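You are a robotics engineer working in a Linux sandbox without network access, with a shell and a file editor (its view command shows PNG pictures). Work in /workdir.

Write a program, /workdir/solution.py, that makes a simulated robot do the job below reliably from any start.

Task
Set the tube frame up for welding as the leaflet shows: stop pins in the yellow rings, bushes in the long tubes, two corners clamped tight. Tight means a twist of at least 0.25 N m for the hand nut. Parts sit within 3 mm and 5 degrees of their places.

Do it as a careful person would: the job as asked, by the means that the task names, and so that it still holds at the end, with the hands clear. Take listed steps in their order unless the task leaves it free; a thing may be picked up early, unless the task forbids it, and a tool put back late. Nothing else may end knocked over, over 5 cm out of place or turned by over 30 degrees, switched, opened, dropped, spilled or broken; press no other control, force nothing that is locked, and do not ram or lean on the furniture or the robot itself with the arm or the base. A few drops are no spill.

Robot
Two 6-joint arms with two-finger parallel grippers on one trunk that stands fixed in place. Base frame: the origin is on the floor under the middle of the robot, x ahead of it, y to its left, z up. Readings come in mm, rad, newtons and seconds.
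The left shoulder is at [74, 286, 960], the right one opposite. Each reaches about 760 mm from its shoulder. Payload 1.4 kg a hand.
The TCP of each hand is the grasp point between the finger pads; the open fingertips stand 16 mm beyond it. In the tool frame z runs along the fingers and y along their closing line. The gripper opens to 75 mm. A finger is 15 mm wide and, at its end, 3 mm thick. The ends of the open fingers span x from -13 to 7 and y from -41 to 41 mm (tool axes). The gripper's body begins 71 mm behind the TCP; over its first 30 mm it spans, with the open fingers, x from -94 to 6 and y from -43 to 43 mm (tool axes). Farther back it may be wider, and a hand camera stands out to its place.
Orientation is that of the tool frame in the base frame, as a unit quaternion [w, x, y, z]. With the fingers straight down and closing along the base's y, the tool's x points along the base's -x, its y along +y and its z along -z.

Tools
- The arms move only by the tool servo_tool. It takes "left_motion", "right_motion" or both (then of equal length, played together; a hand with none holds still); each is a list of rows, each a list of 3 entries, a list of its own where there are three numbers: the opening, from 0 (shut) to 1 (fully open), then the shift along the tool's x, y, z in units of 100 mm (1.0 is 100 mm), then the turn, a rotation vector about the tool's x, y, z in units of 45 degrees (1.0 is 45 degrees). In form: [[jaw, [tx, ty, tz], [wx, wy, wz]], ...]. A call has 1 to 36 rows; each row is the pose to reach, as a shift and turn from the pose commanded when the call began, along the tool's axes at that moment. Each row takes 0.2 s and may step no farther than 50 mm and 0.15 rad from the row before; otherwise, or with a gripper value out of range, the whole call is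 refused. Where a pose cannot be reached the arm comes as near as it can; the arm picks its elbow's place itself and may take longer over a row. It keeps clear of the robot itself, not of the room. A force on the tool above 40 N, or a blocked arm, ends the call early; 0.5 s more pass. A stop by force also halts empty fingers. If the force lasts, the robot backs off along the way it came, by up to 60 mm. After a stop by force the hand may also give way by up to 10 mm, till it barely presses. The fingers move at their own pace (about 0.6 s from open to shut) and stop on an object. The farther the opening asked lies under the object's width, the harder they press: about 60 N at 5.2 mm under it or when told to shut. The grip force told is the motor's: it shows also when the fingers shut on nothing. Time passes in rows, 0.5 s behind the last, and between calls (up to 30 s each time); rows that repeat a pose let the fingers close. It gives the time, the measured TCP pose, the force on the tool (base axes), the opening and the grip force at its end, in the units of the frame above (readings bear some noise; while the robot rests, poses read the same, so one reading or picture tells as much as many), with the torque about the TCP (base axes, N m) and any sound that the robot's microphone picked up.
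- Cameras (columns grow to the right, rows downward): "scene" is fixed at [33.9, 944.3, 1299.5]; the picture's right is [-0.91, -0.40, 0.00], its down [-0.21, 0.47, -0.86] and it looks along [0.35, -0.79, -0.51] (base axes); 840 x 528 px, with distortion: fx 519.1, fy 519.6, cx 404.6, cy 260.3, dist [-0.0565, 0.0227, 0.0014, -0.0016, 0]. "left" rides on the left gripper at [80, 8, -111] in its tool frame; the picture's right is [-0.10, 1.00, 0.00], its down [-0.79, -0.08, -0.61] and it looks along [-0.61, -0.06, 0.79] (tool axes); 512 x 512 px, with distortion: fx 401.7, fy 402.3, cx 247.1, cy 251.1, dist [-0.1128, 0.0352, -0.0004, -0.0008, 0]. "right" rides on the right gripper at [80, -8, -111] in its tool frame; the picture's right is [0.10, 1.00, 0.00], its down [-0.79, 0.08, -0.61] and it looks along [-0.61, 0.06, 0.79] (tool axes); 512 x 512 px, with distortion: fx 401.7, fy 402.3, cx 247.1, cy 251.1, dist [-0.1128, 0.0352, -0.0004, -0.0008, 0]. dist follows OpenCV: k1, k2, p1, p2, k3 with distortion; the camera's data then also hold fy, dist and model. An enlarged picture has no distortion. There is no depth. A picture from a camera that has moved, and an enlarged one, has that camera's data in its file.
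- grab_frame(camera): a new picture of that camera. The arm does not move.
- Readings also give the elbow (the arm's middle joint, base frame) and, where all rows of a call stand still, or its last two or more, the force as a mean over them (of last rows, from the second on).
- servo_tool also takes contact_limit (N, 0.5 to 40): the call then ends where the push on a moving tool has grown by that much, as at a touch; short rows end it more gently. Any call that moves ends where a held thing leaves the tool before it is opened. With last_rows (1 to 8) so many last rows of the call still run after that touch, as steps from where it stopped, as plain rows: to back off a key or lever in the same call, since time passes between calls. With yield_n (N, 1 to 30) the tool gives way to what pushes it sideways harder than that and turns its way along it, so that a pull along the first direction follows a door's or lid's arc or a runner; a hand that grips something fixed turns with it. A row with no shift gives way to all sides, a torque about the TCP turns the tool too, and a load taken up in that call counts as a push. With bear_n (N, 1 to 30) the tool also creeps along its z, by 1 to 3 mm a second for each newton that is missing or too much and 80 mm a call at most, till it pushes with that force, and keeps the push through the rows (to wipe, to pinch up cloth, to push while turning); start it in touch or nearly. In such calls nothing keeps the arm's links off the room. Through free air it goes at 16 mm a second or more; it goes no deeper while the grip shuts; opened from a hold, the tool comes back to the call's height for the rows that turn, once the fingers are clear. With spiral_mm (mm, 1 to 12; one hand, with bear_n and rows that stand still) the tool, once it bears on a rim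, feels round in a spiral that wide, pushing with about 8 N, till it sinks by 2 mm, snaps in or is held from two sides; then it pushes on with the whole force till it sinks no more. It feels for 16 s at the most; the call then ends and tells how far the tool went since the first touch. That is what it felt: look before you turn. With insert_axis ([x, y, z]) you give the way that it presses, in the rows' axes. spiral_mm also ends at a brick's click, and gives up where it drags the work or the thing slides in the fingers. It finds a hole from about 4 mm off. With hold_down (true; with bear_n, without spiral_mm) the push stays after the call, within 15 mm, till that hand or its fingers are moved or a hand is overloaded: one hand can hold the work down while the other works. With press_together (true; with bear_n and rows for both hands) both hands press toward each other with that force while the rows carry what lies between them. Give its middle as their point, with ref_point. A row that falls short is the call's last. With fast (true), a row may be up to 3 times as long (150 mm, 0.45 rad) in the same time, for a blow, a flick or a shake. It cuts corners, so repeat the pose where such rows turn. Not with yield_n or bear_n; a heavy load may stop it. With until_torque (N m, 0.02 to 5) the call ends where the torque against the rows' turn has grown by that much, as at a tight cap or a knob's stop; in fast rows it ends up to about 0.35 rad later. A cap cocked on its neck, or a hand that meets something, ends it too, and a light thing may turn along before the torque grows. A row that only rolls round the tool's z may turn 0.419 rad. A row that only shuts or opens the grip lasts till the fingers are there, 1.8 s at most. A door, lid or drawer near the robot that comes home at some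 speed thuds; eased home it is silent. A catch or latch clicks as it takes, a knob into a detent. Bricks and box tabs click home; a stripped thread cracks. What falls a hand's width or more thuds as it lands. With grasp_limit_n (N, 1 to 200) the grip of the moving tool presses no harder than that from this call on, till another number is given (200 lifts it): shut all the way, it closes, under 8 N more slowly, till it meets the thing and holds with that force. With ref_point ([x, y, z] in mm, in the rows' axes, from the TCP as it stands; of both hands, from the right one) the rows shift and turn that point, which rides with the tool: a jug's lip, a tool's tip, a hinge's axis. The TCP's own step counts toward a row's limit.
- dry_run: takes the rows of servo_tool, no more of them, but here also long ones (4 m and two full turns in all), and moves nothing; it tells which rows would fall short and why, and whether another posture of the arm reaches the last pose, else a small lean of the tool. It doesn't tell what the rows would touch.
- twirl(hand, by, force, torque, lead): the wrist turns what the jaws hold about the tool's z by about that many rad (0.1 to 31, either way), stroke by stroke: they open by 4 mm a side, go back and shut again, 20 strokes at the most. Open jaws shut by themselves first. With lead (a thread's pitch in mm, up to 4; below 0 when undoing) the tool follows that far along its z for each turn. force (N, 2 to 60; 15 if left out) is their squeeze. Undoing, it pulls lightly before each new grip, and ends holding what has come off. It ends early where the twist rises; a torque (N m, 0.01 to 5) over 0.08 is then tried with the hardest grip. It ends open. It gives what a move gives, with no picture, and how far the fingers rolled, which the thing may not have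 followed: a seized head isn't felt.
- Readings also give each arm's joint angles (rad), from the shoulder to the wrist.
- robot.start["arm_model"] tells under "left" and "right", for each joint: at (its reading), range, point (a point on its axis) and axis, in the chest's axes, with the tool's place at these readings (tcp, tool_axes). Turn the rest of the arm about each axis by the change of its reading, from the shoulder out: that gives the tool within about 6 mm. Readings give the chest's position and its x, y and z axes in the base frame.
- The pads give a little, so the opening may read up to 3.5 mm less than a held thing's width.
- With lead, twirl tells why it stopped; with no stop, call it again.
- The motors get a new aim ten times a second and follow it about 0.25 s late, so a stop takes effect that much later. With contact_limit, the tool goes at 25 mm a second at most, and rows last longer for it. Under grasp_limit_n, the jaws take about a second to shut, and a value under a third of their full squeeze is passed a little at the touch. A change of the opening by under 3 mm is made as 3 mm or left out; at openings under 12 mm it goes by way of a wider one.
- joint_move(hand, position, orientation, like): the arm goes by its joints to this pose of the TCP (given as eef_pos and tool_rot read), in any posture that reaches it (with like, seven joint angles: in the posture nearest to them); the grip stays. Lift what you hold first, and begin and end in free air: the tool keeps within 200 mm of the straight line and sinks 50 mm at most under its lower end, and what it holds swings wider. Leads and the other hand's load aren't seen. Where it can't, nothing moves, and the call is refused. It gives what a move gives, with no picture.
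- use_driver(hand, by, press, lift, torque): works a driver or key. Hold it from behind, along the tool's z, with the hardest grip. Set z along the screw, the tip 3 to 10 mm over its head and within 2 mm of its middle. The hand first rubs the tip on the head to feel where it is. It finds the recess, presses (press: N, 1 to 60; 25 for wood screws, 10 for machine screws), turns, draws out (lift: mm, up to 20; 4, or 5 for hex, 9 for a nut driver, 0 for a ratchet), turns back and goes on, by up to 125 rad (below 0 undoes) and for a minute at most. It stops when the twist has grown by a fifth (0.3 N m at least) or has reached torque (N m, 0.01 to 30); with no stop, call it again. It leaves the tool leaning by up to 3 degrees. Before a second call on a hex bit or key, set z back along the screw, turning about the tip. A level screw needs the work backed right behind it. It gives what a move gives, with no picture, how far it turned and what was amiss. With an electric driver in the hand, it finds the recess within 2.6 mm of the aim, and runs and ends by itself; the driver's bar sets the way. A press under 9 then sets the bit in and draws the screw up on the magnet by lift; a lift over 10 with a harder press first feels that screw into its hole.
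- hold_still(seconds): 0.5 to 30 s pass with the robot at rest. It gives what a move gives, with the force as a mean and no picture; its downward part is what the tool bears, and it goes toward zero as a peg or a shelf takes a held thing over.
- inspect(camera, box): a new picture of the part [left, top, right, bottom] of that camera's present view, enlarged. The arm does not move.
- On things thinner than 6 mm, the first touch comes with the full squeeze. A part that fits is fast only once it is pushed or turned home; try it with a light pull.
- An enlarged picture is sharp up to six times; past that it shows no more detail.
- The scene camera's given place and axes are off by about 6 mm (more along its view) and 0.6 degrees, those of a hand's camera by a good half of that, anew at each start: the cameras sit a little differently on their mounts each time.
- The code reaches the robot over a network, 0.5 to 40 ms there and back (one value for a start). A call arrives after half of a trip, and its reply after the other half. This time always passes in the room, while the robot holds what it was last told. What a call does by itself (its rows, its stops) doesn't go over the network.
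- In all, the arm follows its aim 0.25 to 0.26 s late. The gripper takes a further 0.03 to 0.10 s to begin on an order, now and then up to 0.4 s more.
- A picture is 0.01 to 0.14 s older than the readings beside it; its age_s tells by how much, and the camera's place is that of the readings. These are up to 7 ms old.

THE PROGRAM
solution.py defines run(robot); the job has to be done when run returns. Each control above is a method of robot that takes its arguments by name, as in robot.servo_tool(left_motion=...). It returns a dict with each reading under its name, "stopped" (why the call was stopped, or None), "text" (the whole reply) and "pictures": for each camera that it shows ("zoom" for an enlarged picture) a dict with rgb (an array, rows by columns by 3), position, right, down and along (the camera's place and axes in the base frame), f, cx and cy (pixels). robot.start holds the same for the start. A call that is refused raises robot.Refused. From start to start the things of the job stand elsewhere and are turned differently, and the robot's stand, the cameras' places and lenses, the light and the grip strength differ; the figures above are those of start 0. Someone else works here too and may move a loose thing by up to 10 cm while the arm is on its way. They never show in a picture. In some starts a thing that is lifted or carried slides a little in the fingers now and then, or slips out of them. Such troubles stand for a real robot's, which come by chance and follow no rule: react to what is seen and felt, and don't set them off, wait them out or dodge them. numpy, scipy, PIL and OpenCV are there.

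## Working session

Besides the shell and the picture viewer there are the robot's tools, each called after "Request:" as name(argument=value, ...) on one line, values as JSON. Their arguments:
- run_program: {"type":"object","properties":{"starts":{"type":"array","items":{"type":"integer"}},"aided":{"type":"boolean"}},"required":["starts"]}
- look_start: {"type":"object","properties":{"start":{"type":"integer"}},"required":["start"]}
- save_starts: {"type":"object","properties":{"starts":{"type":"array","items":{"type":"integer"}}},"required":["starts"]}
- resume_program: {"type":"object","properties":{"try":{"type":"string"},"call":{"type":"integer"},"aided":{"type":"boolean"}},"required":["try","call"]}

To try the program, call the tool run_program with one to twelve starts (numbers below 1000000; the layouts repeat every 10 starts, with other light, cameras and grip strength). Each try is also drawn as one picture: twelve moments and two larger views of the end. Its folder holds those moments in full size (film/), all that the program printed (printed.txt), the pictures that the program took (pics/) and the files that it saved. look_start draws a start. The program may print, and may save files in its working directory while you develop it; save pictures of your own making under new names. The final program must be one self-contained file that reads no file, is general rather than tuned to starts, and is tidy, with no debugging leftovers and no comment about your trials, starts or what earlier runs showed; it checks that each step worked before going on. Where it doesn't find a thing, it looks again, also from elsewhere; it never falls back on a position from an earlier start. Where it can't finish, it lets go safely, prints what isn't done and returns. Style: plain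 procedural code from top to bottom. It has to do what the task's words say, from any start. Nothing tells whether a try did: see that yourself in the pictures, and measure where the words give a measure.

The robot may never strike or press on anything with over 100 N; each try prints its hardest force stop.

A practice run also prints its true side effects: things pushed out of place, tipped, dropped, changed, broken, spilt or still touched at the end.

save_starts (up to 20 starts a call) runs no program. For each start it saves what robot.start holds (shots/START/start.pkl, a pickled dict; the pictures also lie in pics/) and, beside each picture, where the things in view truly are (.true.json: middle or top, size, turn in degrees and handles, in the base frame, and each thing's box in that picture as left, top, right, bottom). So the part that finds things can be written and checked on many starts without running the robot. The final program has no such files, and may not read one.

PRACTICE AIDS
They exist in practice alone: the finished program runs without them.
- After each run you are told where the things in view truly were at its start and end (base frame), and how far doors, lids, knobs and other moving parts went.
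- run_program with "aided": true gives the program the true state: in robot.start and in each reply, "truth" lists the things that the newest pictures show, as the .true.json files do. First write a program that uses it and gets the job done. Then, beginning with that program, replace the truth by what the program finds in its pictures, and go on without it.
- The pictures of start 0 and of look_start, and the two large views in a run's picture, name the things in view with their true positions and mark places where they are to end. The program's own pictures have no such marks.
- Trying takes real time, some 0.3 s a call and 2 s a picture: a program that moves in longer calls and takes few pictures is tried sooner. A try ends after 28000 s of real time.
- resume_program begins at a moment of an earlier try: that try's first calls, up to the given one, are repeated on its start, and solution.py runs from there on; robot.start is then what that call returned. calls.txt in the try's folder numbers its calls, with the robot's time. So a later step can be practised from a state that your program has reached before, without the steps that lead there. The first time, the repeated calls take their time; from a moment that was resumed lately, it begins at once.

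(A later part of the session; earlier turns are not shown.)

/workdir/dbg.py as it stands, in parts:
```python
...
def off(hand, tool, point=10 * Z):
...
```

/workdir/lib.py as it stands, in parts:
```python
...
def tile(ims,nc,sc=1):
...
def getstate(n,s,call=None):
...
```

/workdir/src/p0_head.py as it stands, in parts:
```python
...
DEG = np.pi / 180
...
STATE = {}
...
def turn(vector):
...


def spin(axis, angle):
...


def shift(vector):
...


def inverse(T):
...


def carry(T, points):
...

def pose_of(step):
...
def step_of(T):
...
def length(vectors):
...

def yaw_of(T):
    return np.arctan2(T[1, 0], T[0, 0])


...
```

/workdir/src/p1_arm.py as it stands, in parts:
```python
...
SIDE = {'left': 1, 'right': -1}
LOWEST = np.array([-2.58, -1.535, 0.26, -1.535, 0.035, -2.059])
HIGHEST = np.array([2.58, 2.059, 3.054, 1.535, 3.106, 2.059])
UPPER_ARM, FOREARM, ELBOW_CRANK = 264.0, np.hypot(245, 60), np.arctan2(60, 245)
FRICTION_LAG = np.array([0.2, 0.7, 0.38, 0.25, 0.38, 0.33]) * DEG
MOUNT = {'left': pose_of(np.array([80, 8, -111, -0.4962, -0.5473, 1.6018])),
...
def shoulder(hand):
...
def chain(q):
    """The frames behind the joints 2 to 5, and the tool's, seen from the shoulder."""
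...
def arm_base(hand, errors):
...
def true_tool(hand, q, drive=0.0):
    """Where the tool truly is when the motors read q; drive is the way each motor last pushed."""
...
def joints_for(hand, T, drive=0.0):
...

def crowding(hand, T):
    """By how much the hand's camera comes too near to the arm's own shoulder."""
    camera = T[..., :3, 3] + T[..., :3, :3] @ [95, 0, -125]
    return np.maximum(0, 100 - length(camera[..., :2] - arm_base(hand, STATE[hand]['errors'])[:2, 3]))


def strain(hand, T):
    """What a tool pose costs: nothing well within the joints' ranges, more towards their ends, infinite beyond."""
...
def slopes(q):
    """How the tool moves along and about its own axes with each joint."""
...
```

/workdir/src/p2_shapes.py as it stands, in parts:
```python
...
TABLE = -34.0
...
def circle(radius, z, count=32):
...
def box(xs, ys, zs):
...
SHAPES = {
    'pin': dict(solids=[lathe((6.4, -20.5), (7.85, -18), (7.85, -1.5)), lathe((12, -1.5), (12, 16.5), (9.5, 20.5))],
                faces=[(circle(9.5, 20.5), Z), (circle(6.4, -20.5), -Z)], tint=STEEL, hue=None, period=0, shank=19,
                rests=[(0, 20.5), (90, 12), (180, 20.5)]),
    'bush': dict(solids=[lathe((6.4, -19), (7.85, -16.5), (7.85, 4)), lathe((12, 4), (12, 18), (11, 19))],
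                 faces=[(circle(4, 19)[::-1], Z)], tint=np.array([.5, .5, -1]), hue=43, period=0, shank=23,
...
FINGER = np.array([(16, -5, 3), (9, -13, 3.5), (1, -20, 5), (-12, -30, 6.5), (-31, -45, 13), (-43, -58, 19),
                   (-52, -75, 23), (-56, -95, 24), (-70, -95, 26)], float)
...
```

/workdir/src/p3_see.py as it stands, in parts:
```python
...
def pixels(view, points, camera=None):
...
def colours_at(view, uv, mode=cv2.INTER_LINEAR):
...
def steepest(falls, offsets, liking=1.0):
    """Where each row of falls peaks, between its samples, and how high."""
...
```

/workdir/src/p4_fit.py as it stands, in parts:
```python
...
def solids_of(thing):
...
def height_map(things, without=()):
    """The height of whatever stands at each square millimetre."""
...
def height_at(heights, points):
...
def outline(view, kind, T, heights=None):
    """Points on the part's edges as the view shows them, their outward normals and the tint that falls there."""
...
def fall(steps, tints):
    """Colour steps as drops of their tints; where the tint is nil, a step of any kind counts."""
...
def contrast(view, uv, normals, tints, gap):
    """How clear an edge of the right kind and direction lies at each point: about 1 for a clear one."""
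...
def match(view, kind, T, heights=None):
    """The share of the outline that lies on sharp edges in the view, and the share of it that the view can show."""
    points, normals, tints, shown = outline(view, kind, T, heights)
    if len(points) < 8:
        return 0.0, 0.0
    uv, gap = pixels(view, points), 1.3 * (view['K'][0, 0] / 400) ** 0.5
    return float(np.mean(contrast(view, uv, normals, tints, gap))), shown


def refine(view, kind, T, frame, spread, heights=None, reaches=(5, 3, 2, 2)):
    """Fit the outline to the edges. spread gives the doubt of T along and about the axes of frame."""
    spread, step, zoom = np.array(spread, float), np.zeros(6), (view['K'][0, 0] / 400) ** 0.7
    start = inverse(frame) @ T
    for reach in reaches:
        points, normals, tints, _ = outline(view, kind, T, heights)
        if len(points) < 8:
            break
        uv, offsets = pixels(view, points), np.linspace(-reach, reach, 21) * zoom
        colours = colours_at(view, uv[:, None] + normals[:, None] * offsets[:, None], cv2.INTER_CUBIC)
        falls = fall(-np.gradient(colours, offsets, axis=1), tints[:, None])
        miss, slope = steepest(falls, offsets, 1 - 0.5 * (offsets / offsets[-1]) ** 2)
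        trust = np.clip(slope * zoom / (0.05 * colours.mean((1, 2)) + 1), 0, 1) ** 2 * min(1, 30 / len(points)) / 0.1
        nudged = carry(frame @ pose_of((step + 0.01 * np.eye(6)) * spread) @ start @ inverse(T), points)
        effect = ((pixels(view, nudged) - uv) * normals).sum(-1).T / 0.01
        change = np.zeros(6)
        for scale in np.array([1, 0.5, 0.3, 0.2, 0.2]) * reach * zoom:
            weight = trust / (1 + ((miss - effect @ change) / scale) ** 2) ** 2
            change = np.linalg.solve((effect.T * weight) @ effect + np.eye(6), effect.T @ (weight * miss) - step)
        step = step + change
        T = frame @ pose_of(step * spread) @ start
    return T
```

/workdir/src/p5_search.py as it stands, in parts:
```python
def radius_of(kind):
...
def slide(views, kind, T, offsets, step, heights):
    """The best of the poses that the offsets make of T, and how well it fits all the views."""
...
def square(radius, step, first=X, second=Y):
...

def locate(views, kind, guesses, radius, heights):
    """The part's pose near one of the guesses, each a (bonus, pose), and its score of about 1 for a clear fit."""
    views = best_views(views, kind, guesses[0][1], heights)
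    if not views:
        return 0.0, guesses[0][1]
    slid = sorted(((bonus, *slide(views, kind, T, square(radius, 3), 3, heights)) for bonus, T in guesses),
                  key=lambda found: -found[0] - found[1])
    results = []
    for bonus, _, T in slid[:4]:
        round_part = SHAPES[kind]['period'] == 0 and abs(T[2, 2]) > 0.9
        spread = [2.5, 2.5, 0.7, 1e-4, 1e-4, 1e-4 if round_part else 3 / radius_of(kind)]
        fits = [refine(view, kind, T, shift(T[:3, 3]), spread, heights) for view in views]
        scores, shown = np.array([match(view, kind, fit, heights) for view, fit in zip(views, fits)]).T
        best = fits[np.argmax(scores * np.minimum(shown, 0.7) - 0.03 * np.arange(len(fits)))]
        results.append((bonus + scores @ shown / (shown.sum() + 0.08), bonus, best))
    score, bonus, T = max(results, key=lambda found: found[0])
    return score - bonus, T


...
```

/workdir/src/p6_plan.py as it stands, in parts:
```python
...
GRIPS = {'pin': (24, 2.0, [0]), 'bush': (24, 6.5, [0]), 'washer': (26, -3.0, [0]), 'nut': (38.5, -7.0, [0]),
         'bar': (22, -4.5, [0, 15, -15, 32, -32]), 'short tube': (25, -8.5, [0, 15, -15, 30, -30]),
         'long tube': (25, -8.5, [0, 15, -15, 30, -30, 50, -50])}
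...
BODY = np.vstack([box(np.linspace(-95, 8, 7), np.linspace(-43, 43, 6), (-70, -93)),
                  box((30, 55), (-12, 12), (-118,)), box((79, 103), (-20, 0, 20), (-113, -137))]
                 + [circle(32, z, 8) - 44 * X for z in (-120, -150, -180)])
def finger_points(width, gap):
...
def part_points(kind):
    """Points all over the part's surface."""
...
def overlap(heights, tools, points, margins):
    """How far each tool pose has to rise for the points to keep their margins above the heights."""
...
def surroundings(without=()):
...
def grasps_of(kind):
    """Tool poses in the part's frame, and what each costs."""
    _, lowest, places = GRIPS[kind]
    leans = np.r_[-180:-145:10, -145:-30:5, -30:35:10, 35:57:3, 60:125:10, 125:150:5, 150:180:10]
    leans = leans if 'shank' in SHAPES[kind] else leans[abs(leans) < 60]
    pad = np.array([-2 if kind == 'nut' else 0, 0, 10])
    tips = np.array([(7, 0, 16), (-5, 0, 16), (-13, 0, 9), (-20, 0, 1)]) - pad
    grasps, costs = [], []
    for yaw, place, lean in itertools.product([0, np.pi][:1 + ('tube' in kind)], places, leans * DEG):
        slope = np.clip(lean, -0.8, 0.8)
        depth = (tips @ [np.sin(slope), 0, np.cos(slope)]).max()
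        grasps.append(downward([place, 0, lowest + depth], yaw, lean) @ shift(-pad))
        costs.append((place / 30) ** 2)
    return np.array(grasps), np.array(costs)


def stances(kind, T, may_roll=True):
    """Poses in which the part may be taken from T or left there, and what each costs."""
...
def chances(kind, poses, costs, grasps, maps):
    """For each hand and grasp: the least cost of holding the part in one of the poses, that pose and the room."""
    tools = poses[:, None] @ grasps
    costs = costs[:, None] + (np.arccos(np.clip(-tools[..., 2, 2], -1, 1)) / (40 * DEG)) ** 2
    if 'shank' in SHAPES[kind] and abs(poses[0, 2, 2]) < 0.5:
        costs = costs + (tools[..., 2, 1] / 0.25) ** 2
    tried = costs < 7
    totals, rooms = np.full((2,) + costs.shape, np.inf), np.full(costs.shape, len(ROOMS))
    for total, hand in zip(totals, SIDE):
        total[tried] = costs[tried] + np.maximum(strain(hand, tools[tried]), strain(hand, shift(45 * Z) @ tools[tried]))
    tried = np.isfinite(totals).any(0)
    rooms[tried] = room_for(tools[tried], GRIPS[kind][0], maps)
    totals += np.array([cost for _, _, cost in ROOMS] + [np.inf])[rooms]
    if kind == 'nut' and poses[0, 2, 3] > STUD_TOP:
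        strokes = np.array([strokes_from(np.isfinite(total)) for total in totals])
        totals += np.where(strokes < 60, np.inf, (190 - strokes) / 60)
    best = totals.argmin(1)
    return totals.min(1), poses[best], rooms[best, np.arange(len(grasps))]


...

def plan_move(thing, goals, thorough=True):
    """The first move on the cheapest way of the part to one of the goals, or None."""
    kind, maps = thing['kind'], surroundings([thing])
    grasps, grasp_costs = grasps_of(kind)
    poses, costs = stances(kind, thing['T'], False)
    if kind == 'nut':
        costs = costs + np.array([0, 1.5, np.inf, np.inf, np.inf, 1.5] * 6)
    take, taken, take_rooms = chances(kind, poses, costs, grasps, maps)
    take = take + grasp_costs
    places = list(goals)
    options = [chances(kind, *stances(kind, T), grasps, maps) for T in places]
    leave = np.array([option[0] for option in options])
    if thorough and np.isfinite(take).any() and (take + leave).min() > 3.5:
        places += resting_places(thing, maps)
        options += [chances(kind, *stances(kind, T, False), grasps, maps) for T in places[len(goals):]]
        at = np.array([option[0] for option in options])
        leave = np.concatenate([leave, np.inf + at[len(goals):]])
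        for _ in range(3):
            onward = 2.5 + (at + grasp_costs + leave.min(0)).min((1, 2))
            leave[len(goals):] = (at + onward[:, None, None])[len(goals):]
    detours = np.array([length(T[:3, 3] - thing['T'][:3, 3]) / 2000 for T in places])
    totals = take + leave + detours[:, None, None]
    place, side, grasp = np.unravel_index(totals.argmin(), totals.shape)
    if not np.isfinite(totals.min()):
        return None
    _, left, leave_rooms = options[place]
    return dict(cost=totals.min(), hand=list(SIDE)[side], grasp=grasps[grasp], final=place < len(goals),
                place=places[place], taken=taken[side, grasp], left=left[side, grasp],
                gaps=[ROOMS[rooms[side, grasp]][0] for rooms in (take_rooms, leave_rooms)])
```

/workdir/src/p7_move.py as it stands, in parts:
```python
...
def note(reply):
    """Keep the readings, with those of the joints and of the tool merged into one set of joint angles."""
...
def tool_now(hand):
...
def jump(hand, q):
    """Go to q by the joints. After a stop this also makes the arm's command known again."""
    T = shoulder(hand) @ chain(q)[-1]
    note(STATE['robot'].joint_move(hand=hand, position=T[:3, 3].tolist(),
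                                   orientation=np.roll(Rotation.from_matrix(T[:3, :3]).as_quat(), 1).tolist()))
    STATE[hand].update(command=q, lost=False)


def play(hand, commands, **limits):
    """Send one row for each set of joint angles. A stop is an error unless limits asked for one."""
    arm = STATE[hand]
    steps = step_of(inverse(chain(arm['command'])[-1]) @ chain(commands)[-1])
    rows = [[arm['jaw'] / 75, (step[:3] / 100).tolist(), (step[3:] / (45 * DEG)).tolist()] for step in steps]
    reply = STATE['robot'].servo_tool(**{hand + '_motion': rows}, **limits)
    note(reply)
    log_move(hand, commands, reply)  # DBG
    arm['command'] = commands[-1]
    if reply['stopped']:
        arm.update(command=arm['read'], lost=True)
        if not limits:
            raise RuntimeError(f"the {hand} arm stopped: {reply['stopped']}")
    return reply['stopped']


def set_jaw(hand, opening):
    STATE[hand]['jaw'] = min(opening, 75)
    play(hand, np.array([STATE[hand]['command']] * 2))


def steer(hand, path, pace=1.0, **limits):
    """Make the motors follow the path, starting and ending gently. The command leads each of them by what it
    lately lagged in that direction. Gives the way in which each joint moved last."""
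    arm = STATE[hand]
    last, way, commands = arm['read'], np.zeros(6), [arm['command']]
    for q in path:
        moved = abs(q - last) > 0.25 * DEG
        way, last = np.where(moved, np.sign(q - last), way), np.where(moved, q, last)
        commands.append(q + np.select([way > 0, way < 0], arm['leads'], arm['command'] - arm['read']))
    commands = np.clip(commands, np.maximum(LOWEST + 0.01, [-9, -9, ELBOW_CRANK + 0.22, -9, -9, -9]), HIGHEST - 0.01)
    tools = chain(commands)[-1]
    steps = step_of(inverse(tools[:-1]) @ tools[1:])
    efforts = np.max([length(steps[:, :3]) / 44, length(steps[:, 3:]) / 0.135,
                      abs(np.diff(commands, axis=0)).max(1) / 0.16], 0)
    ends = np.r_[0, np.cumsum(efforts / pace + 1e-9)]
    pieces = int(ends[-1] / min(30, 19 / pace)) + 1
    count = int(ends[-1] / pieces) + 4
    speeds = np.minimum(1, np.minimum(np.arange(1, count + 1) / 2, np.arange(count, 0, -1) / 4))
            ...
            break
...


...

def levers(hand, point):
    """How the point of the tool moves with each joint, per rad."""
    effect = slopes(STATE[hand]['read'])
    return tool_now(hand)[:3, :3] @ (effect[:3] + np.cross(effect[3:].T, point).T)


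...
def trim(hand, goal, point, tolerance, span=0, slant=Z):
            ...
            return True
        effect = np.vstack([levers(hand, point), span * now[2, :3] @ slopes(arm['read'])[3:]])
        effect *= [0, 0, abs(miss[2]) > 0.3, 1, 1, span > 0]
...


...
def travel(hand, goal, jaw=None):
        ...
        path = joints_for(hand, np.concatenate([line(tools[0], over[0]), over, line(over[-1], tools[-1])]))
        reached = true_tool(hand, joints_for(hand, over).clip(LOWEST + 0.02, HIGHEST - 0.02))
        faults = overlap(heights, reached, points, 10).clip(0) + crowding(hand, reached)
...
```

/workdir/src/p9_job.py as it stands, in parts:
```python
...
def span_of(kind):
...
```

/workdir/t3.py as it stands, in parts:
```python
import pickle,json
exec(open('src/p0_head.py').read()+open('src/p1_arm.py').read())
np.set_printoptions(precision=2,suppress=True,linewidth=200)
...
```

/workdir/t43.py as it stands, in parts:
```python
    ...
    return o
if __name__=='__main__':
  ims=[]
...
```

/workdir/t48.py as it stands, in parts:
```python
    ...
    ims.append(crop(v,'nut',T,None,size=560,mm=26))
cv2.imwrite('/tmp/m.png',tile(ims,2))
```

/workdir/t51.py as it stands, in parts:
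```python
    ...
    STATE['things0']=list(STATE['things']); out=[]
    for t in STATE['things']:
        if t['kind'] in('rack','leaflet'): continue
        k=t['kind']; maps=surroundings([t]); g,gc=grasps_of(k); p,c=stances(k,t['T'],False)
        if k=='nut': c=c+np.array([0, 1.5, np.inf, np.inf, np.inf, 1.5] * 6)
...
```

```bash
cd /workdir; mkdir -p old/src_019 && cp src/* old/src_019/ && python3 - <<'E'
import re
def sub(f,a,b,n=1):
    s=open(f).read(); assert s.count(a)>=1,(f,a); open(f,'w').write(s.replace(a,b) if n==0 else s.replace(a,b,n))
# ---- p4: refine over several views
f='src/p4_fit.py'; s=open(f).read(); i=s.index('def refine(')
s=s[:i]+'''def edge_misses(view, kind, T, nudges, reach, heights):
    """Per outline point: how it moves with each nudge of the part, how far off the nearest edge lies within the
    reach, and the weight of that."""
    points, normals, tints, _ = outline(view, kind, T, heights)
    if len(points) < 8:
        return np.zeros((0, len(nudges) + 2))
    uv, offsets = pixels(view, points), np.linspace(-reach, reach, 21)
    colours = colours_at(view, uv[:, None] + normals[:, None] * offsets[:, None], cv2.INTER_CUBIC)
    falls = fall(-np.gradient(colours, offsets, axis=1), tints[:, None])
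    miss, slope = steepest(falls, offsets, 1 - 0.5 * (offsets / reach) ** 2)
    trust = np.clip(slope / (0.05 * colours.mean((1, 2)) + 1), 0, 1) ** 2 * min(1, 30 / len(points)) / 0.1
    return np.c_[((pixels(view, carry(nudges, points)) - uv) * normals).sum(-1).T, miss, trust]


def refine(views, kind, T, frame, spread, heights=None, reaches=(5, 3, 2, 2)):
    """Fit the outline to the edges. spread gives the doubt of T along and about the axes of frame."""
    spread, step, start = np.array(spread, float), np.zeros(6), inverse(frame) @ T
    for reach in reaches:
        nudges = frame @ pose_of((step + 0.01 * np.eye(6)) * spread) @ start @ inverse(T)
        rows = np.vstack([edge_misses(view, kind, T, nudges, reach, heights) for view in views])
        effect, miss, trust, change = rows[:, :6] / 0.01, rows[:, 6], rows[:, 7], np.zeros(6)
        for scale in np.array([1, 0.5, 0.3, 0.2, 0.2]) * reach:
            weight = trust / (1 + ((miss - effect @ change) / scale) ** 2) ** 2
            change = np.linalg.solve((effect.T * weight) @ effect + np.eye(6), effect.T @ (weight * miss) - step)
        step = step + change
        T = frame @ pose_of(step * spread) @ start
    return T


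'''
s=s.replace('''    uv, gap = pixels(view, points), 1.3 * (view['K'][0, 0] / 400) ** 0.5
    return float(np.mean(contrast(view, uv, normals, tints, gap))), shown''','''    return float(np.mean(contrast(view, pixels(view, points), normals, tints, 1.3))), shown''')
open(f,'w').write(s)
f='src/p5_search.py'
sub(f,'''        round_part = SHAPES[kind]['period'] == 0 and abs(T[2, 2]) > 0.9
        spread = [2.5, 2.5, 0.7, 1e-4, 1e-4, 1e-4 if round_part else 3 / radius_of(kind)]
        fits = [refine(view, kind, T, shift(T[:3, 3]), spread, heights) for view in views]''','''        fits = [refine([view], kind, T, shift(T[:3, 3]), doubt_of(kind, T, 2.5, 0.7), heights) for view in views]''')
sub(f,'''def locate(''','''def doubt_of(kind, T, across, height):
    """The spread for a part that rests on something and may be shifted and turned on it."""
    round_part = SHAPES[kind]['period'] == 0 and abs(T[2, 2]) > 0.9
    return [across, across, height, 1e-4, 1e-4, 1e-4 if round_part else 3 / radius_of(kind)]


def spot_again(view, thing):
    """Like locate for one close view, which may be a flat one: there a wrong height looks like a long way off."""
    kind, T, heights = thing['kind'], thing['T'], height_map(STATE['things'], [thing])
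    ray = unit(T[:3, 3] - view['camera'][:3, 3])
    across = unit(np.cross(ray, Z))
    up = np.cross(across, ray)
    T = slide([view], kind, T, square(8, 2, across, up * [1, 1, 0.3] / (up ** 2 @ [1, 1, 0.3])), 2, heights)[1]
    T = refine([view], kind, T, shift(T[:3, 3]), doubt_of(kind, T, 2, 1.1), heights)
    return match(view, kind, T, heights)[0], T


def locate(''')
sub('src/p0_head.py','''def yaw_of''','''def unit(vector):
    return vector / (length(vector) + 1e-9)


def yaw_of''')
sub('src/p1_arm.py','''FRICTION_LAG =''','''STIFFNESS = np.array([80e3, 80e3, 80e3, 10e3, 10e3, 10e3])
FRICTION_LAG =''')
sub('src/p1_arm.py','''def crowding(''','''def within_range(q):
    """The nearest joint angles that may be commanded; a straight elbow would read as a great force."""
    return np.clip(q, np.maximum(LOWEST + 0.01, [-9, -9, ELBOW_CRANK + 0.22, -9, -9, -9]), HIGHEST - 0.01)


def crowding(''')
f='src/p7_move.py'
sub(f,'''    commands = np.clip(commands, np.maximum(LOWEST + 0.01, [-9, -9, ELBOW_CRANK + 0.22, -9, -9, -9]), HIGHEST - 0.01)
''','''    commands = within_range(commands)
''')
sub(f,'''    arm = STATE[hand]
    steps = step_of(inverse(chain(arm['command'])[-1]) @ chain(commands)[-1])''','''    arm, commands = STATE[hand], within_range(commands)
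    steps = step_of(inverse(chain(arm['command'])[-1]) @ chain(commands)[-1])''')
sub(f,'''    T = shoulder(hand) @ chain(q)[-1]
    note(''','''    q = within_range(q)
    T = shoulder(hand) @ chain(q)[-1]
    note(''')
sub(f,'''def levers(hand, point):
    """How the point of the tool moves with each joint, per rad."""
    effect = slopes(STATE[hand]['read'])
    return tool_now(hand)[:3, :3] @ (effect[:3] + np.cross(effect[3:].T, point).T)
''','''def levers(hand, q, point):
    """How the point of the tool moves with each joint, per rad."""
    effect = slopes(q)
    return true_tool(hand, q)[:3, :3] @ (effect[:3] + np.cross(effect[3:].T, point).T)


def pressing(hand, path, point, force):
    """The path with each joint so far ahead that the point of the tool pushes with the force, in newtons."""
    return np.array([q + force @ levers(hand, q, point) / STIFFNESS for q in path])


def relax(hand):
    """Stop pushing on whatever the hand touches."""
    arm = STATE[hand]
    play(hand, np.linspace(arm['command'], arm['read'] + arm['leads'].mean(0), 5)[1:])
''')
sub(f,"levers(hand, point), span","levers(hand, arm['read'], point), span")
sub(f,"joints_for(hand, over).clip(LOWEST + 0.02, HIGHEST - 0.02)","within_range(joints_for(hand, over))")
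sub(f,'''def set_jaw(hand, opening):
    STATE[hand]['jaw'] = min(opening, 75)
    play(hand, np.array([STATE[hand]['command']] * 2))
''','''def set_jaw(hand, opening):
    STATE[hand]['jaw'] = min(opening, 75)
    play(hand, np.array([STATE[hand]['command']] * 2))
''')
f='src/p6_plan.py'
sub(f,"costs.append((place / 30) ** 2)","costs.append((place / 30) ** 2 + 0.3 * ('shank' in SHAPES[kind] and lean < 0.1))")
sub(f,"totals += np.where(strokes < 60, np.inf, (190 - strokes) / 60)","totals += np.where(strokes < 90, np.inf, (170 - strokes).clip(0) / 30)")
sub(f,'''def plan_move(thing, goals, thorough=True):
    """The first move on the cheapest way of the part to one of the goals, or None."""
    kind, maps = thing['kind'], surroundings([thing])
    grasps, grasp_costs = grasps_of(kind)
    poses, costs = stances(kind, thing['T'], False)
    if kind == 'nut':
        costs = costs + np.array([0, 1.5, np.inf, np.inf, np.inf, 1.5] * 6)
    take, taken, take_rooms = chances(kind, poses, costs, grasps, maps)
    take = take + grasp_costs
''','''def ways_to_take(kind, T, grasps, maps):
    """Like chances, for a part that lies at T. A nut's lobes have to face the pads in pairs."""
    poses, costs = stances(kind, T)
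    if kind == 'nut':
        costs = costs + np.array([0, 1.5, np.inf, np.inf, np.inf, 1.5] * 6)
    return chances(kind, poses, 1.5 * costs, grasps, maps)


def plan_move(thing, goals, thorough):
    """The first move on the cheapest way of the part to one of the goals, or None. After setbacks the costs are
    shaken, so that another grasp gets its turn."""
    kind, maps = thing['kind'], surroundings([thing])
    grasps, grasp_costs = grasps_of(kind)
    take, taken, take_rooms = ways_to_take(kind, thing['T'], grasps, maps)
    take = take + grasp_costs + STATE['dice'].uniform(0, max(STATE['setbacks'] - 1, 0), take.shape)
''')
s=open(f).read()
s+='''

def touching_poses(thing):
    """Tool poses of all kinds with the shut fingertips on the part's top, what each costs, and where it touches."""
    kind, T = thing['kind'], thing['T']
    touch = T[:3, 3] + 9 * T[:3, 2] * ('shank' in SHAPES[kind])
    touch[2] = np.vstack(solids_of(thing))[:, 2].max()
    bearings, leans, rolls = box(range(0, 360, 10), range(0, 71, 7), range(-120, 121, 15)).T * DEG
    turns = spin(Z, bearings) @ spin(Y, np.pi - leans) @ spin(Z, rolls)
    tips = np.vstack([box((back, 7), (-thick, thick), (z,)) for z, back, thick in FINGER[:3]])
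    weights = np.exp(-carry(turns, tips)[..., 2])
    points = weights @ tips / weights.sum(1, keepdims=True)
    return shift(touch) @ turns @ shift(-points), (leans / (45 * DEG)) ** 2 + 0.3 * rolls ** 2, points


def plan_drag(thing):
    """How to draw a part that cannot be grasped, with the fingertips pressed on it, to a better place; or None."""
    kind, T, maps = thing['kind'], thing['T'], surroundings([thing])
    tools, costs, points = touching_poses(thing)
    grasps, grasp_costs = grasps_of(kind)
    support, body, plans = height_at(maps[0], T[:3, 3]), carry(T, part_points(kind)), []

    def effort(hand, tools):
        totals = strain(hand, tools)
        tried = np.flatnonzero(np.isfinite(totals))
        totals[tried[overlap(maps[4], tools[tried], finger_points(0, 0), 1) > 0]] = np.inf
        totals[tried[overlap(maps[12], tools[tried], BODY, 8) > 0]] = np.inf
        return totals

    starts = {hand: costs + effort(hand, tools) + strain(hand, shift(35 * Z) @ tools) for hand in SIDE}
    for angle, distance in itertools.product(np.arange(0, 360, 20) * DEG, (25, 45, 70, 100, 135)):
        way = distance * spin(Z, angle)[:3, 0]
        swept = height_at(maps[0], body + np.linspace(way * 8 / distance, way, 12)[:, None])
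        if abs(swept - support).max() > 2 or cv2.pointPolygonTest(STATE['table'], (T[:3, 3] + way)[:2], False) < 0:
            continue
        ease = (ways_to_take(kind, shift(way) @ T, grasps, maps)[0] + grasp_costs).min()
        rolling = 4 * length(np.cross(T[:3, 2], way / distance)) * ('shank' in SHAPES[kind] and abs(T[2, 2]) < 0.5)
        for hand in SIDE:
            far = length((T[:3, 3] + way - arm_base(hand, STATE[hand]['errors'])[:3, 3])[:2])
            some = np.argsort(starts[hand])[:150]
            totals = starts[hand][some] + sum(effort(hand, shift(way * k / 3) @ tools[some]) for k in (1, 2, 3)) / 3
            cost = totals.min() + min(ease, 9 + abs(far - 430) / 25) + rolling + distance / 70
            plans.append(dict(cost=cost + STATE['dice'].uniform(0, 0.5 * STATE['setbacks']), hand=hand, way=way,
                              tool=tools[some[totals.argmin()]], point=points[some[totals.argmin()]], ease=ease))
    return min((plan for plan in plans if np.isfinite(plan['cost'])), key=lambda plan: plan['cost'], default=None)
'''
open(f,'w').write(s)
E
cat > t54.py <<'E'
from lib import *
for s in [int(a) for a in sys.argv[1:]]:
    getstate(19,s); STATE.update(dice=np.random.default_rng(0),setbacks=0)
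    for kind in ('pin','long tube','short tube','bush','bar','washer','nut'):
        while True:
            L=[t for t in STATE['things'] if t['kind']==kind and not t['placed']]
            if not L: break
            g,gc=grasps_of(kind); C=[(ways_to_take(kind,t['T'],g,surroundings([t]))[0]+gc).min() for t in L]
            t=L[int(np.argmin(C))]
            if min(C)>3:
                t0=time.time();p=plan_drag(t)
                print(s,'%s(%d,%d%s y%d) %.1f'%(kind,*t['T'][:2,3],' L'*int(t['T'][2,2]<.9),np.degrees(yaw_of(t['T']) if t['T'][2,2]>.9 else np.arctan2(t['T'][1,2],t['T'][0,2])),min(C)),p and '%s cost %.1f ease %.1f way %s lean %d'%(p['hand'],p['cost'],p['ease'],p['way'][:2].round(),np.degrees(np.arccos(-p['tool'][2,2]))),'%.1fs'%(time.time()-t0),flush=True)
            STATE['things']=[x for x in STATE['things'] if x is not t]
E
(python3 t54.py 30 31 32 33 34 > /tmp/a.txt 2>&1 & python3 t54.py 35 36 37 38 39 > /tmp/b.txt 2>&1; wait); cat /tmp/a.txt /tmp/b.txt
```

```text
30 long tube(-3,192 y179) inf left cost 0.4 ease 0.0 way [13. 22.] lean 0 1.7s
30 washer(260,-474 y0) inf right cost 3.8 ease 1.4 way [-42. -15.] lean 56 0.4s
31 pin(15,-330 L y-159) inf right cost 1.5 ease 0.0 way [-94. -34.] lean 0 0.8s
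32 pin(252,-453 L y-101) inf right cost 23.4 ease inf way [-127.  -46.] lean 56 0.3s
32 washer(262,-406 y0) inf right cost 23.6 ease inf way [-4. 25.] lean 56 0.4s
33 pin(194,-95 L y47) inf right cost 21.1 ease inf way [-42. -15.] lean 42 0.4s
33 short tube(70,497 y118) 3.8 left cost 1.6 ease 0.1 way [-54. -45.] lean 27 1.0s
33 bush(275,-377 y0) 4.1 right cost 3.2 ease 1.4 way [-25.   0.] lean 49 1.5s
33 bar(235,-289 y80) inf right cost 17.1 ease inf way [-70.   0.] lean 42 1.0s
34 pin(210,-444 y0) 3.2 right cost 3.2 ease 1.4 way [-25.   0.] lean 49 0.5s
35 long tube(-25,197 y179) 4.7 left cost 0.4 ease 0.0 way [19. 16.] lean 0 1.7s
35 bush(62,-200 L y76) inf right cost 14.0 ease inf way [-45.   0.] lean 0 0.3s
36 bar(181,-181 y98) inf right cost 18.1 ease inf way [-23. -39.] lean 42 1.5s
36 washer(-9,-372 y0) inf right cost 9.4 ease inf way [ 13. -22.] lean 0 1.9s
37 bar(333,-337 y78) inf right cost 19.0 ease inf way [-54.  45.] lean 49 0.2s
38 washer(303,-296 y0) inf right cost 21.5 ease inf way [-45.   0.] lean 56 0.6s
39 bar(226,-396 y5) 4.0 right cost 3.4 ease 1.5 way [-25.   0.] lean 49 0.4s
39 nut(250,-228 y9) inf right cost 4.4 ease 1.2 way [-66. -24.] lean 56 0.6s
```

```bash
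cd /workdir; cat > t55.py <<'E'
from lib import *
def topmap(things=None,x0=-230,x1=420,y0=-560,y1=60,sc=.62):
    im=np.full((int((x1-x0)*sc),int((y1-y0)*sc),3),235,np.uint8)
    P=lambda p:np.round(np.c_[(y1-p[:,1])*sc,(x1-p[:,0])*sc]).astype(np.int32)
    cv2.fillConvexPoly(im,cv2.convexHull(P(box((-127.5,127.5),(-177.5,177.5),(0,)))),(120,120,120))
    col=dict(pin=(0,0,0),bush=(200,160,0),washer=(0,170,170),bar=(255,110,0),nut=(220,0,0),rack=(60,90,220),leaflet=(190,220,190))
    for t in things or STATE['things']:
        for s in solids_of(t)+[carry(t['T'],e) for e in SHAPES[t['kind']].get('extras',[])]: cv2.fillConvexPoly(im,cv2.convexHull(P(s)),col.get(t['kind'],(150,150,170)))
    cv2.polylines(im,[P(STATE['table'][:,0])],True,(255,0,255),1)
    b=arm_base('right',STATE['right']['errors'])[:3,3]
    for r in (560,660,740): cv2.polylines(im,[P(circle(r,0,200)+b)],True,(0,160,0),1)
    return im
if __name__=='__main__':
    ims=[]
    for s in sys.argv[1:]:
        getstate(19,int(s)); im=topmap(); cv2.putText(im,s,(4,18),0,.6,(255,0,0),2); ims.append(im)
    cv2.imwrite('/tmp/m.png',tile(ims,3))
E
python3 t55.py 32 33 35 36 37 38
```

```text
(no output)
```

View /tmp/m.png

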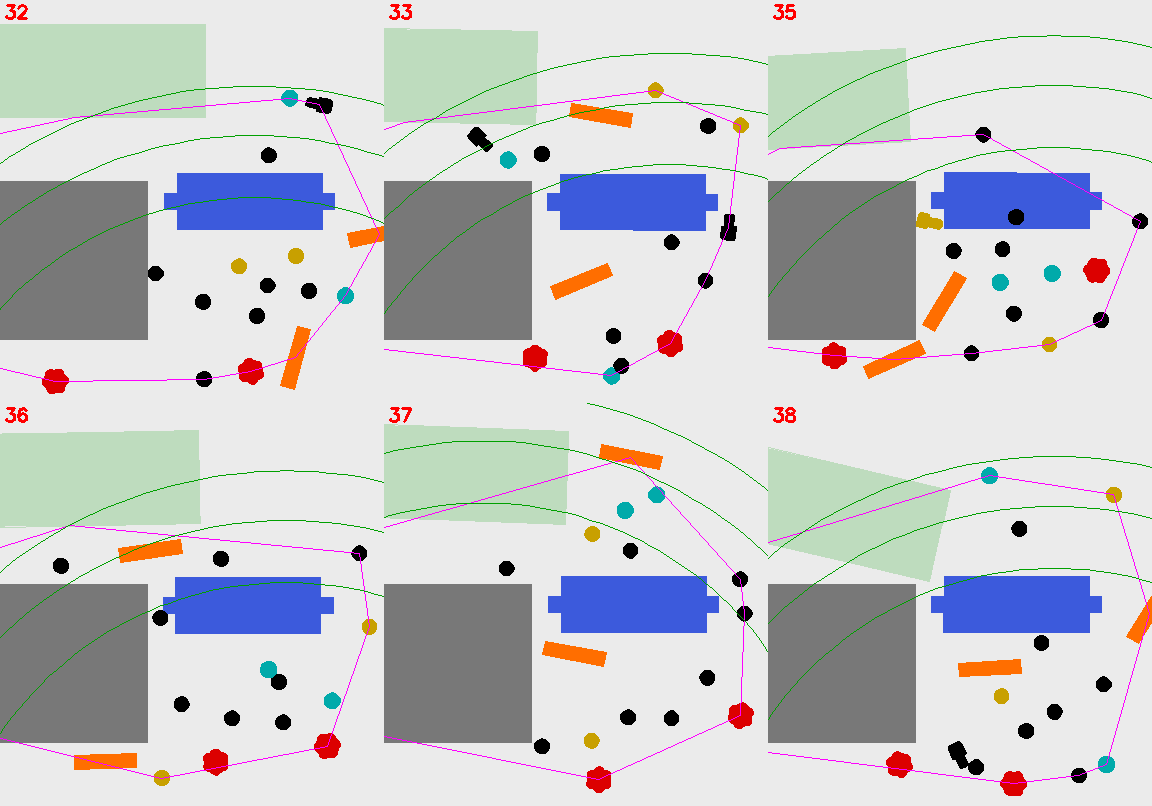

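```bash
cd /workdir; python3 - <<'E'
def sub(f,a,b):
    s=open(f).read(); assert s.count(a)==1,(f,a,s.count(a)); open(f,'w').write(s.replace(a,b))
f='src/p5_search.py'
sub(f,'''        results.append((bonus + scores @ shown / (shown.sum() + 0.08), bonus, best))''','''        best[2, 3] = T[2, 3]
        results.append((bonus + scores @ shown / (shown.sum() + 0.08), bonus, best))''')
f='src/p6_plan.py'; s=open(f).read(); i=s.index('def touching_poses')
s=s[:i]+'''def touching_poses():
    """Tool poses of all kinds with the shut fingertips on a level top at the origin, what each costs, and the point
    of the tool that touches."""
    bearings, leans, rolls = box(range(0, 360, 10), range(0, 71, 7), range(-120, 121, 15)).T * DEG
    turns = spin(Z, bearings) @ spin(Y, np.pi - leans) @ spin(Z, rolls)
    tips = np.vstack([box((back, 7), (-thick, thick), (z,)) for z, back, thick in FINGER[:3]])
    weights = np.exp(-carry(turns, tips)[..., 2])
    points = weights @ tips / weights.sum(1, keepdims=True)
    return turns @ shift(-points), (leans / (45 * DEG)) ** 2 + 0.3 * rolls ** 2, points


def drawn(T, touch, way):
    """The poses of a part that is drawn along the way by a point on its top: off its middle, it trails like a cart."""
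    shares, arm = np.linspace(8 / length(way), 1, 12), (touch - T[:3, 3]) * [1, 1, 0]
    angle = np.arctan2(np.cross(way, arm)[2], way @ arm) * (length(arm) > 20)
    turned = 2 * np.arctan(np.tan(angle / 2) * np.exp(-shares * length(way) / (1.7 * length(arm) + 1))) - angle
    return shift(touch + np.outer(shares, way)) @ spin(Z, turned) @ shift(-touch) @ T, abs(angle)


def plan_drag(thing):
    """How to draw a part that cannot be grasped, with the fingertips pressed on it, to a better place; or None."""
    kind, T, maps = thing['kind'], thing['T'], surroundings([thing])
    (turns, costs, points), (grasps, grasp_costs) = touching_poses(), grasps_of(kind)
    support, plans = height_at(maps[0], T[:3, 3]), []
    rolls = 'shank' in SHAPES[kind] and abs(T[2, 2]) < 0.5

    def effort(hand, tools):
        totals = strain(hand, tools)
        tried = np.flatnonzero(np.isfinite(totals))
        totals[tried[overlap(maps[4], tools[tried], finger_points(0, 0), 1) > 0]] = np.inf
        totals[tried[overlap(maps[12], tools[tried], BODY, 8) > 0]] = np.inf
        return totals

    for along, hand in itertools.product({0, 1.6 * span_of(kind), -1.6 * span_of(kind)}, SIDE):
        touch = np.r_[carry(T, [(along, 0, 9 * rolls)])[0, :2], np.vstack(solids_of(thing))[:, 2].max()]
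        tools = shift(touch) @ turns
        first = costs + effort(hand, tools) + strain(hand, shift(35 * Z) @ tools)
        some = np.argsort(first)[:min(150, np.isfinite(first).sum())]
        for angle, distance in itertools.product(np.arange(0, 360, 20) * DEG, (25, 45, 65, 85, 110, 140)[:len(some)]):
            way = distance * spin(Z, angle)[:3, 0]
            poses, backwards = drawn(T, touch, way)
            end = poses[-1, :3, 3]
            if abs(height_at(maps[0], carry(poses, part_points(kind))) - support).max() > 2 or backwards > 2 \\
                    or cv2.pointPolygonTest(STATE['table'], end[:2], True) < -15:
                continue
            totals = first[some] + sum(effort(hand, shift(way * k / 3) @ tools[some]) for k in (1, 2, 3)) / 3
            if np.isfinite(totals.min()):
                far = length((end - arm_base(hand, STATE[hand]['errors'])[:3, 3])[:2])
                ease = (ways_to_take(kind, poses[-1], grasps, maps)[0] + grasp_costs).min()
                cost = totals.min() + min(ease, 9 + abs(far - 430) / 25) + distance / 70 + 0.5 * abs(np.sign(along)) \\
                    + 3 * rolls * length(np.cross(T[:3, 2], unit(way))) + STATE['dice'].uniform(0, STATE['setbacks'])
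                best = some[totals.argmin()]
                plans.append(dict(cost=cost, hand=hand, tool=tools[best], point=points[best], way=way, end=poses[-1]))
                plans[-1].update(ease=ease, along=along)  # DBG
    return min(plans, key=lambda plan: plan['cost'], default=None)
'''
open(f,'w').write(s)
sub('t54.py',"    for kind in (","""    for t in STATE['things']:
        if t['kind'] in GRIPS: t['T'][2,3]=min([sup+m for sup in (TABLE,0,-4,-23) for r,m in SHAPES[t['kind']]['rests'] if abs(np.cos(r*DEG)-t['T'][2,2])<.1],key=lambda z:abs(z-t['T'][2,3]))
    for kind in (""")
sub('t54.py',"'%s cost %.1f ease %.1f way %s lean %d'%(p['hand'],","'%s at %d cost %.1f ease %.1f way %s lean %d'%(p['hand'],p['along'],")
E
(python3 t54.py 30 31 32 33 34 > /tmp/a.txt 2>&1 & python3 t54.py 35 36 37 38 39 > /tmp/b.txt 2>&1; wait); cat /tmp/a.txt /tmp/b.txt
```

```text
30 long tube(-3,192 y179) inf left at 0 cost 0.4 ease 0.0 way [13. 22.] lean 0 2.4s
30 washer(260,-474 y0) inf right at 0 cost 3.8 ease 1.1 way [-65.   0.] lean 49 0.5s
31 pin(15,-330 L y-159) inf right at 0 cost 1.6 ease 0.0 way [-103.  -38.] lean 0 0.6s
32 pin(252,-453 L y-101) inf right at 0 cost 22.4 ease inf way [-132.  -48.] lean 56 0.3s
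32 washer(262,-406 y0) inf right at 0 cost 23.6 ease inf way [-4. 25.] lean 56 0.3s
33 pin(194,-95 L y47) inf right at 0 cost 20.6 ease inf way [-42. -15.] lean 42 0.5s
33 short tube(70,497 y118) 3.8 left at 0 cost 1.6 ease 0.0 way [-65. -55.] lean 27 2.5s
33 bush(275,-377 y0) 4.1 right at 0 cost 3.2 ease 1.4 way [-25.   0.] lean 49 0.8s
33 bar(235,-289 y80) inf right at -36 cost 3.2 ease 0.9 way [-65.   0.] lean 42 2.1s
34 pin(210,-444 y0) 3.2 right at 0 cost 3.2 ease 1.4 way [-25.   0.] lean 49 0.5s
35 long tube(-25,197 y179) 4.7 left at 0 cost 0.4 ease 0.0 way [19. 16.] lean 0 3.5s
35 bush(62,-200 L y76) inf right at 0 cost 13.0 ease inf way [-45.   0.] lean 0 0.3s
36 bar(181,-181 y98) inf right at -36 cost 8.5 ease 6.6 way [-25.   0.] lean 42 1.7s
37 bar(333,-337 y78) inf right at 36 cost 4.4 ease 1.2 way [-85.   0.] lean 49 0.7s
38 washer(303,-296 y0) inf right at 0 cost 8.2 ease 4.2 way [-55. -95.] lean 56 0.4s
39 bar(226,-396 y5) 4.0 right at 0 cost 3.4 ease 1.5 way [-25.   0.] lean 49 1.1s
39 nut(250,-228 y9) inf right at 0 cost 4.4 ease 1.4 way [-61. -22.] lean 56 0.4s
```

```bash
cd /workdir; cat > t56.py <<'E'
from lib import *
def prep(s,kind,xy,rm):
    getstate(19,s); STATE.update(dice=np.random.default_rng(0),setbacks=0)
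    for t in STATE['things']:
        if t['kind'] in GRIPS: t['T'][2,3]=min([sup+m for sup in (TABLE,0,-4,-23) for r,m in SHAPES[t['kind']]['rests'] if abs(np.cos(r*DEG)-t['T'][2,2])<.1],key=lambda z:abs(z-t['T'][2,3]))
    t=min([t for t in STATE['things'] if t['kind']==kind],key=lambda t:length(t['T'][:2,3]-xy))
    STATE['things']=[x for x in STATE['things'] if x is t or x['kind'] not in rm]; return t
def grid(t,xs,ys):
    k=t['kind'];g,gc=grasps_of(k);maps=surroundings([t])
    print(k,t['T'][:3,2],t['T'][:3,3],ys)
    for x in xs: print('%4d'%x,' '.join('%4.1f'%min(99,(ways_to_take(k,shift([x-t['T'][0,3],y-t['T'][1,3],0])@t['T'],g,maps)[0]+gc).min()) for y in ys))
if __name__=='__main__':
    grid(prep(35,'bush',(62,-200),('pin',)),range(60,-1,-20),range(-200,-290,-10))
    grid(prep(33,'pin',(194,-95),('pin',)),range(195,150,-10),range(-95,-300,-20))
    grid(prep(32,'washer',(262,-406),('pin','bush','bar')),range(230,150,-10),range(-260,-540,-30))
    grid(prep(38,'washer',(303,-296),('pin','bush','bar')),range(270,150,-20),range(-260,-540,-30))
E
python3 t56.py
```

```text
bush [0.23 0.95 0.19] [  62.22 -200.55  -23.  ] range(-200, -290, -10)
  60 99.0 99.0  3.3 99.0 99.0 99.0 99.0 99.0 99.0
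  40 99.0 99.0  2.6 99.0 99.0 99.0 99.0 99.0 99.0
  20 99.0  1.8  0.8  0.5  0.5  1.0  1.1  1.1  1.1
   0 99.0  1.8  0.6  0.0  0.0  2.5  2.5  2.0  0.5
pin [ 0.68  0.73 -0.  ] [194.71 -95.44 -22.  ] range(-95, -300, -20)
 195 99.0 99.0 99.0 99.0 99.0 99.0 99.0  2.3  2.4  3.7 99.0
 185 99.0 99.0 99.0 99.0 99.0  2.1  1.6  1.4  1.2  1.1  1.6
 175 99.0 99.0 99.0 99.0  3.6  1.3  1.1  1.5  1.5  1.3  1.1
 165 99.0 99.0 99.0 99.0  3.1  1.0  1.0  3.0  2.9  2.8  2.8
 155 99.0 99.0 99.0 99.0 99.0  1.5  0.8 99.0 99.0 99.0 99.0
washer [-0. -0.  1.] [ 262.28 -406.55  -29.5 ] range(-260, -540, -30)
 230 99.0 99.0 99.0 99.0 99.0 99.0 99.0 99.0 99.0 99.0
 220 99.0 99.0 99.0 99.0 99.0 99.0 99.0 99.0 99.0 99.0
 210 99.0 99.0 99.0 99.0 99.0 99.0 99.0  2.7  2.7 99.0
 200  3.6  3.4  3.4  3.4  3.4  3.4  3.6  1.9  1.8  2.1
 190  1.4  1.3  1.3  1.2  1.3  1.3  1.4  1.6  1.6  1.6
 180  1.2  1.2  1.1  1.1  1.1  1.2  1.2  1.3  1.4  1.5
 170  1.8  1.6  1.6  1.5  1.6  1.6  1.8  1.2  1.2  1.4
 160 99.0 99.0 99.0 99.0 99.0 99.0 99.0  1.6  1.2  1.2
washer [-0. -0.  1.] [ 303.52 -296.42  -29.5 ] range(-260, -540, -30)
 270 99.0 99.0 99.0 99.0 99.0 99.0 99.0 99.0  3.1  3.0
 250 99.0 99.0 99.0 99.0  4.5  3.1  2.2  1.7  1.6  1.6
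 230 99.0  3.4  1.9  1.6  1.4  1.4  1.3  1.2  1.2  1.2
 210 99.0  1.0  0.9  0.9  0.9  0.9  0.9  0.9  0.9  1.1
 190  1.5  0.8  0.8  0.8  0.8  0.8  0.8  0.8  0.8  0.8
 170  3.9  0.6  0.6  0.6  0.6  0.6  0.6  0.6  0.6  0.6
```

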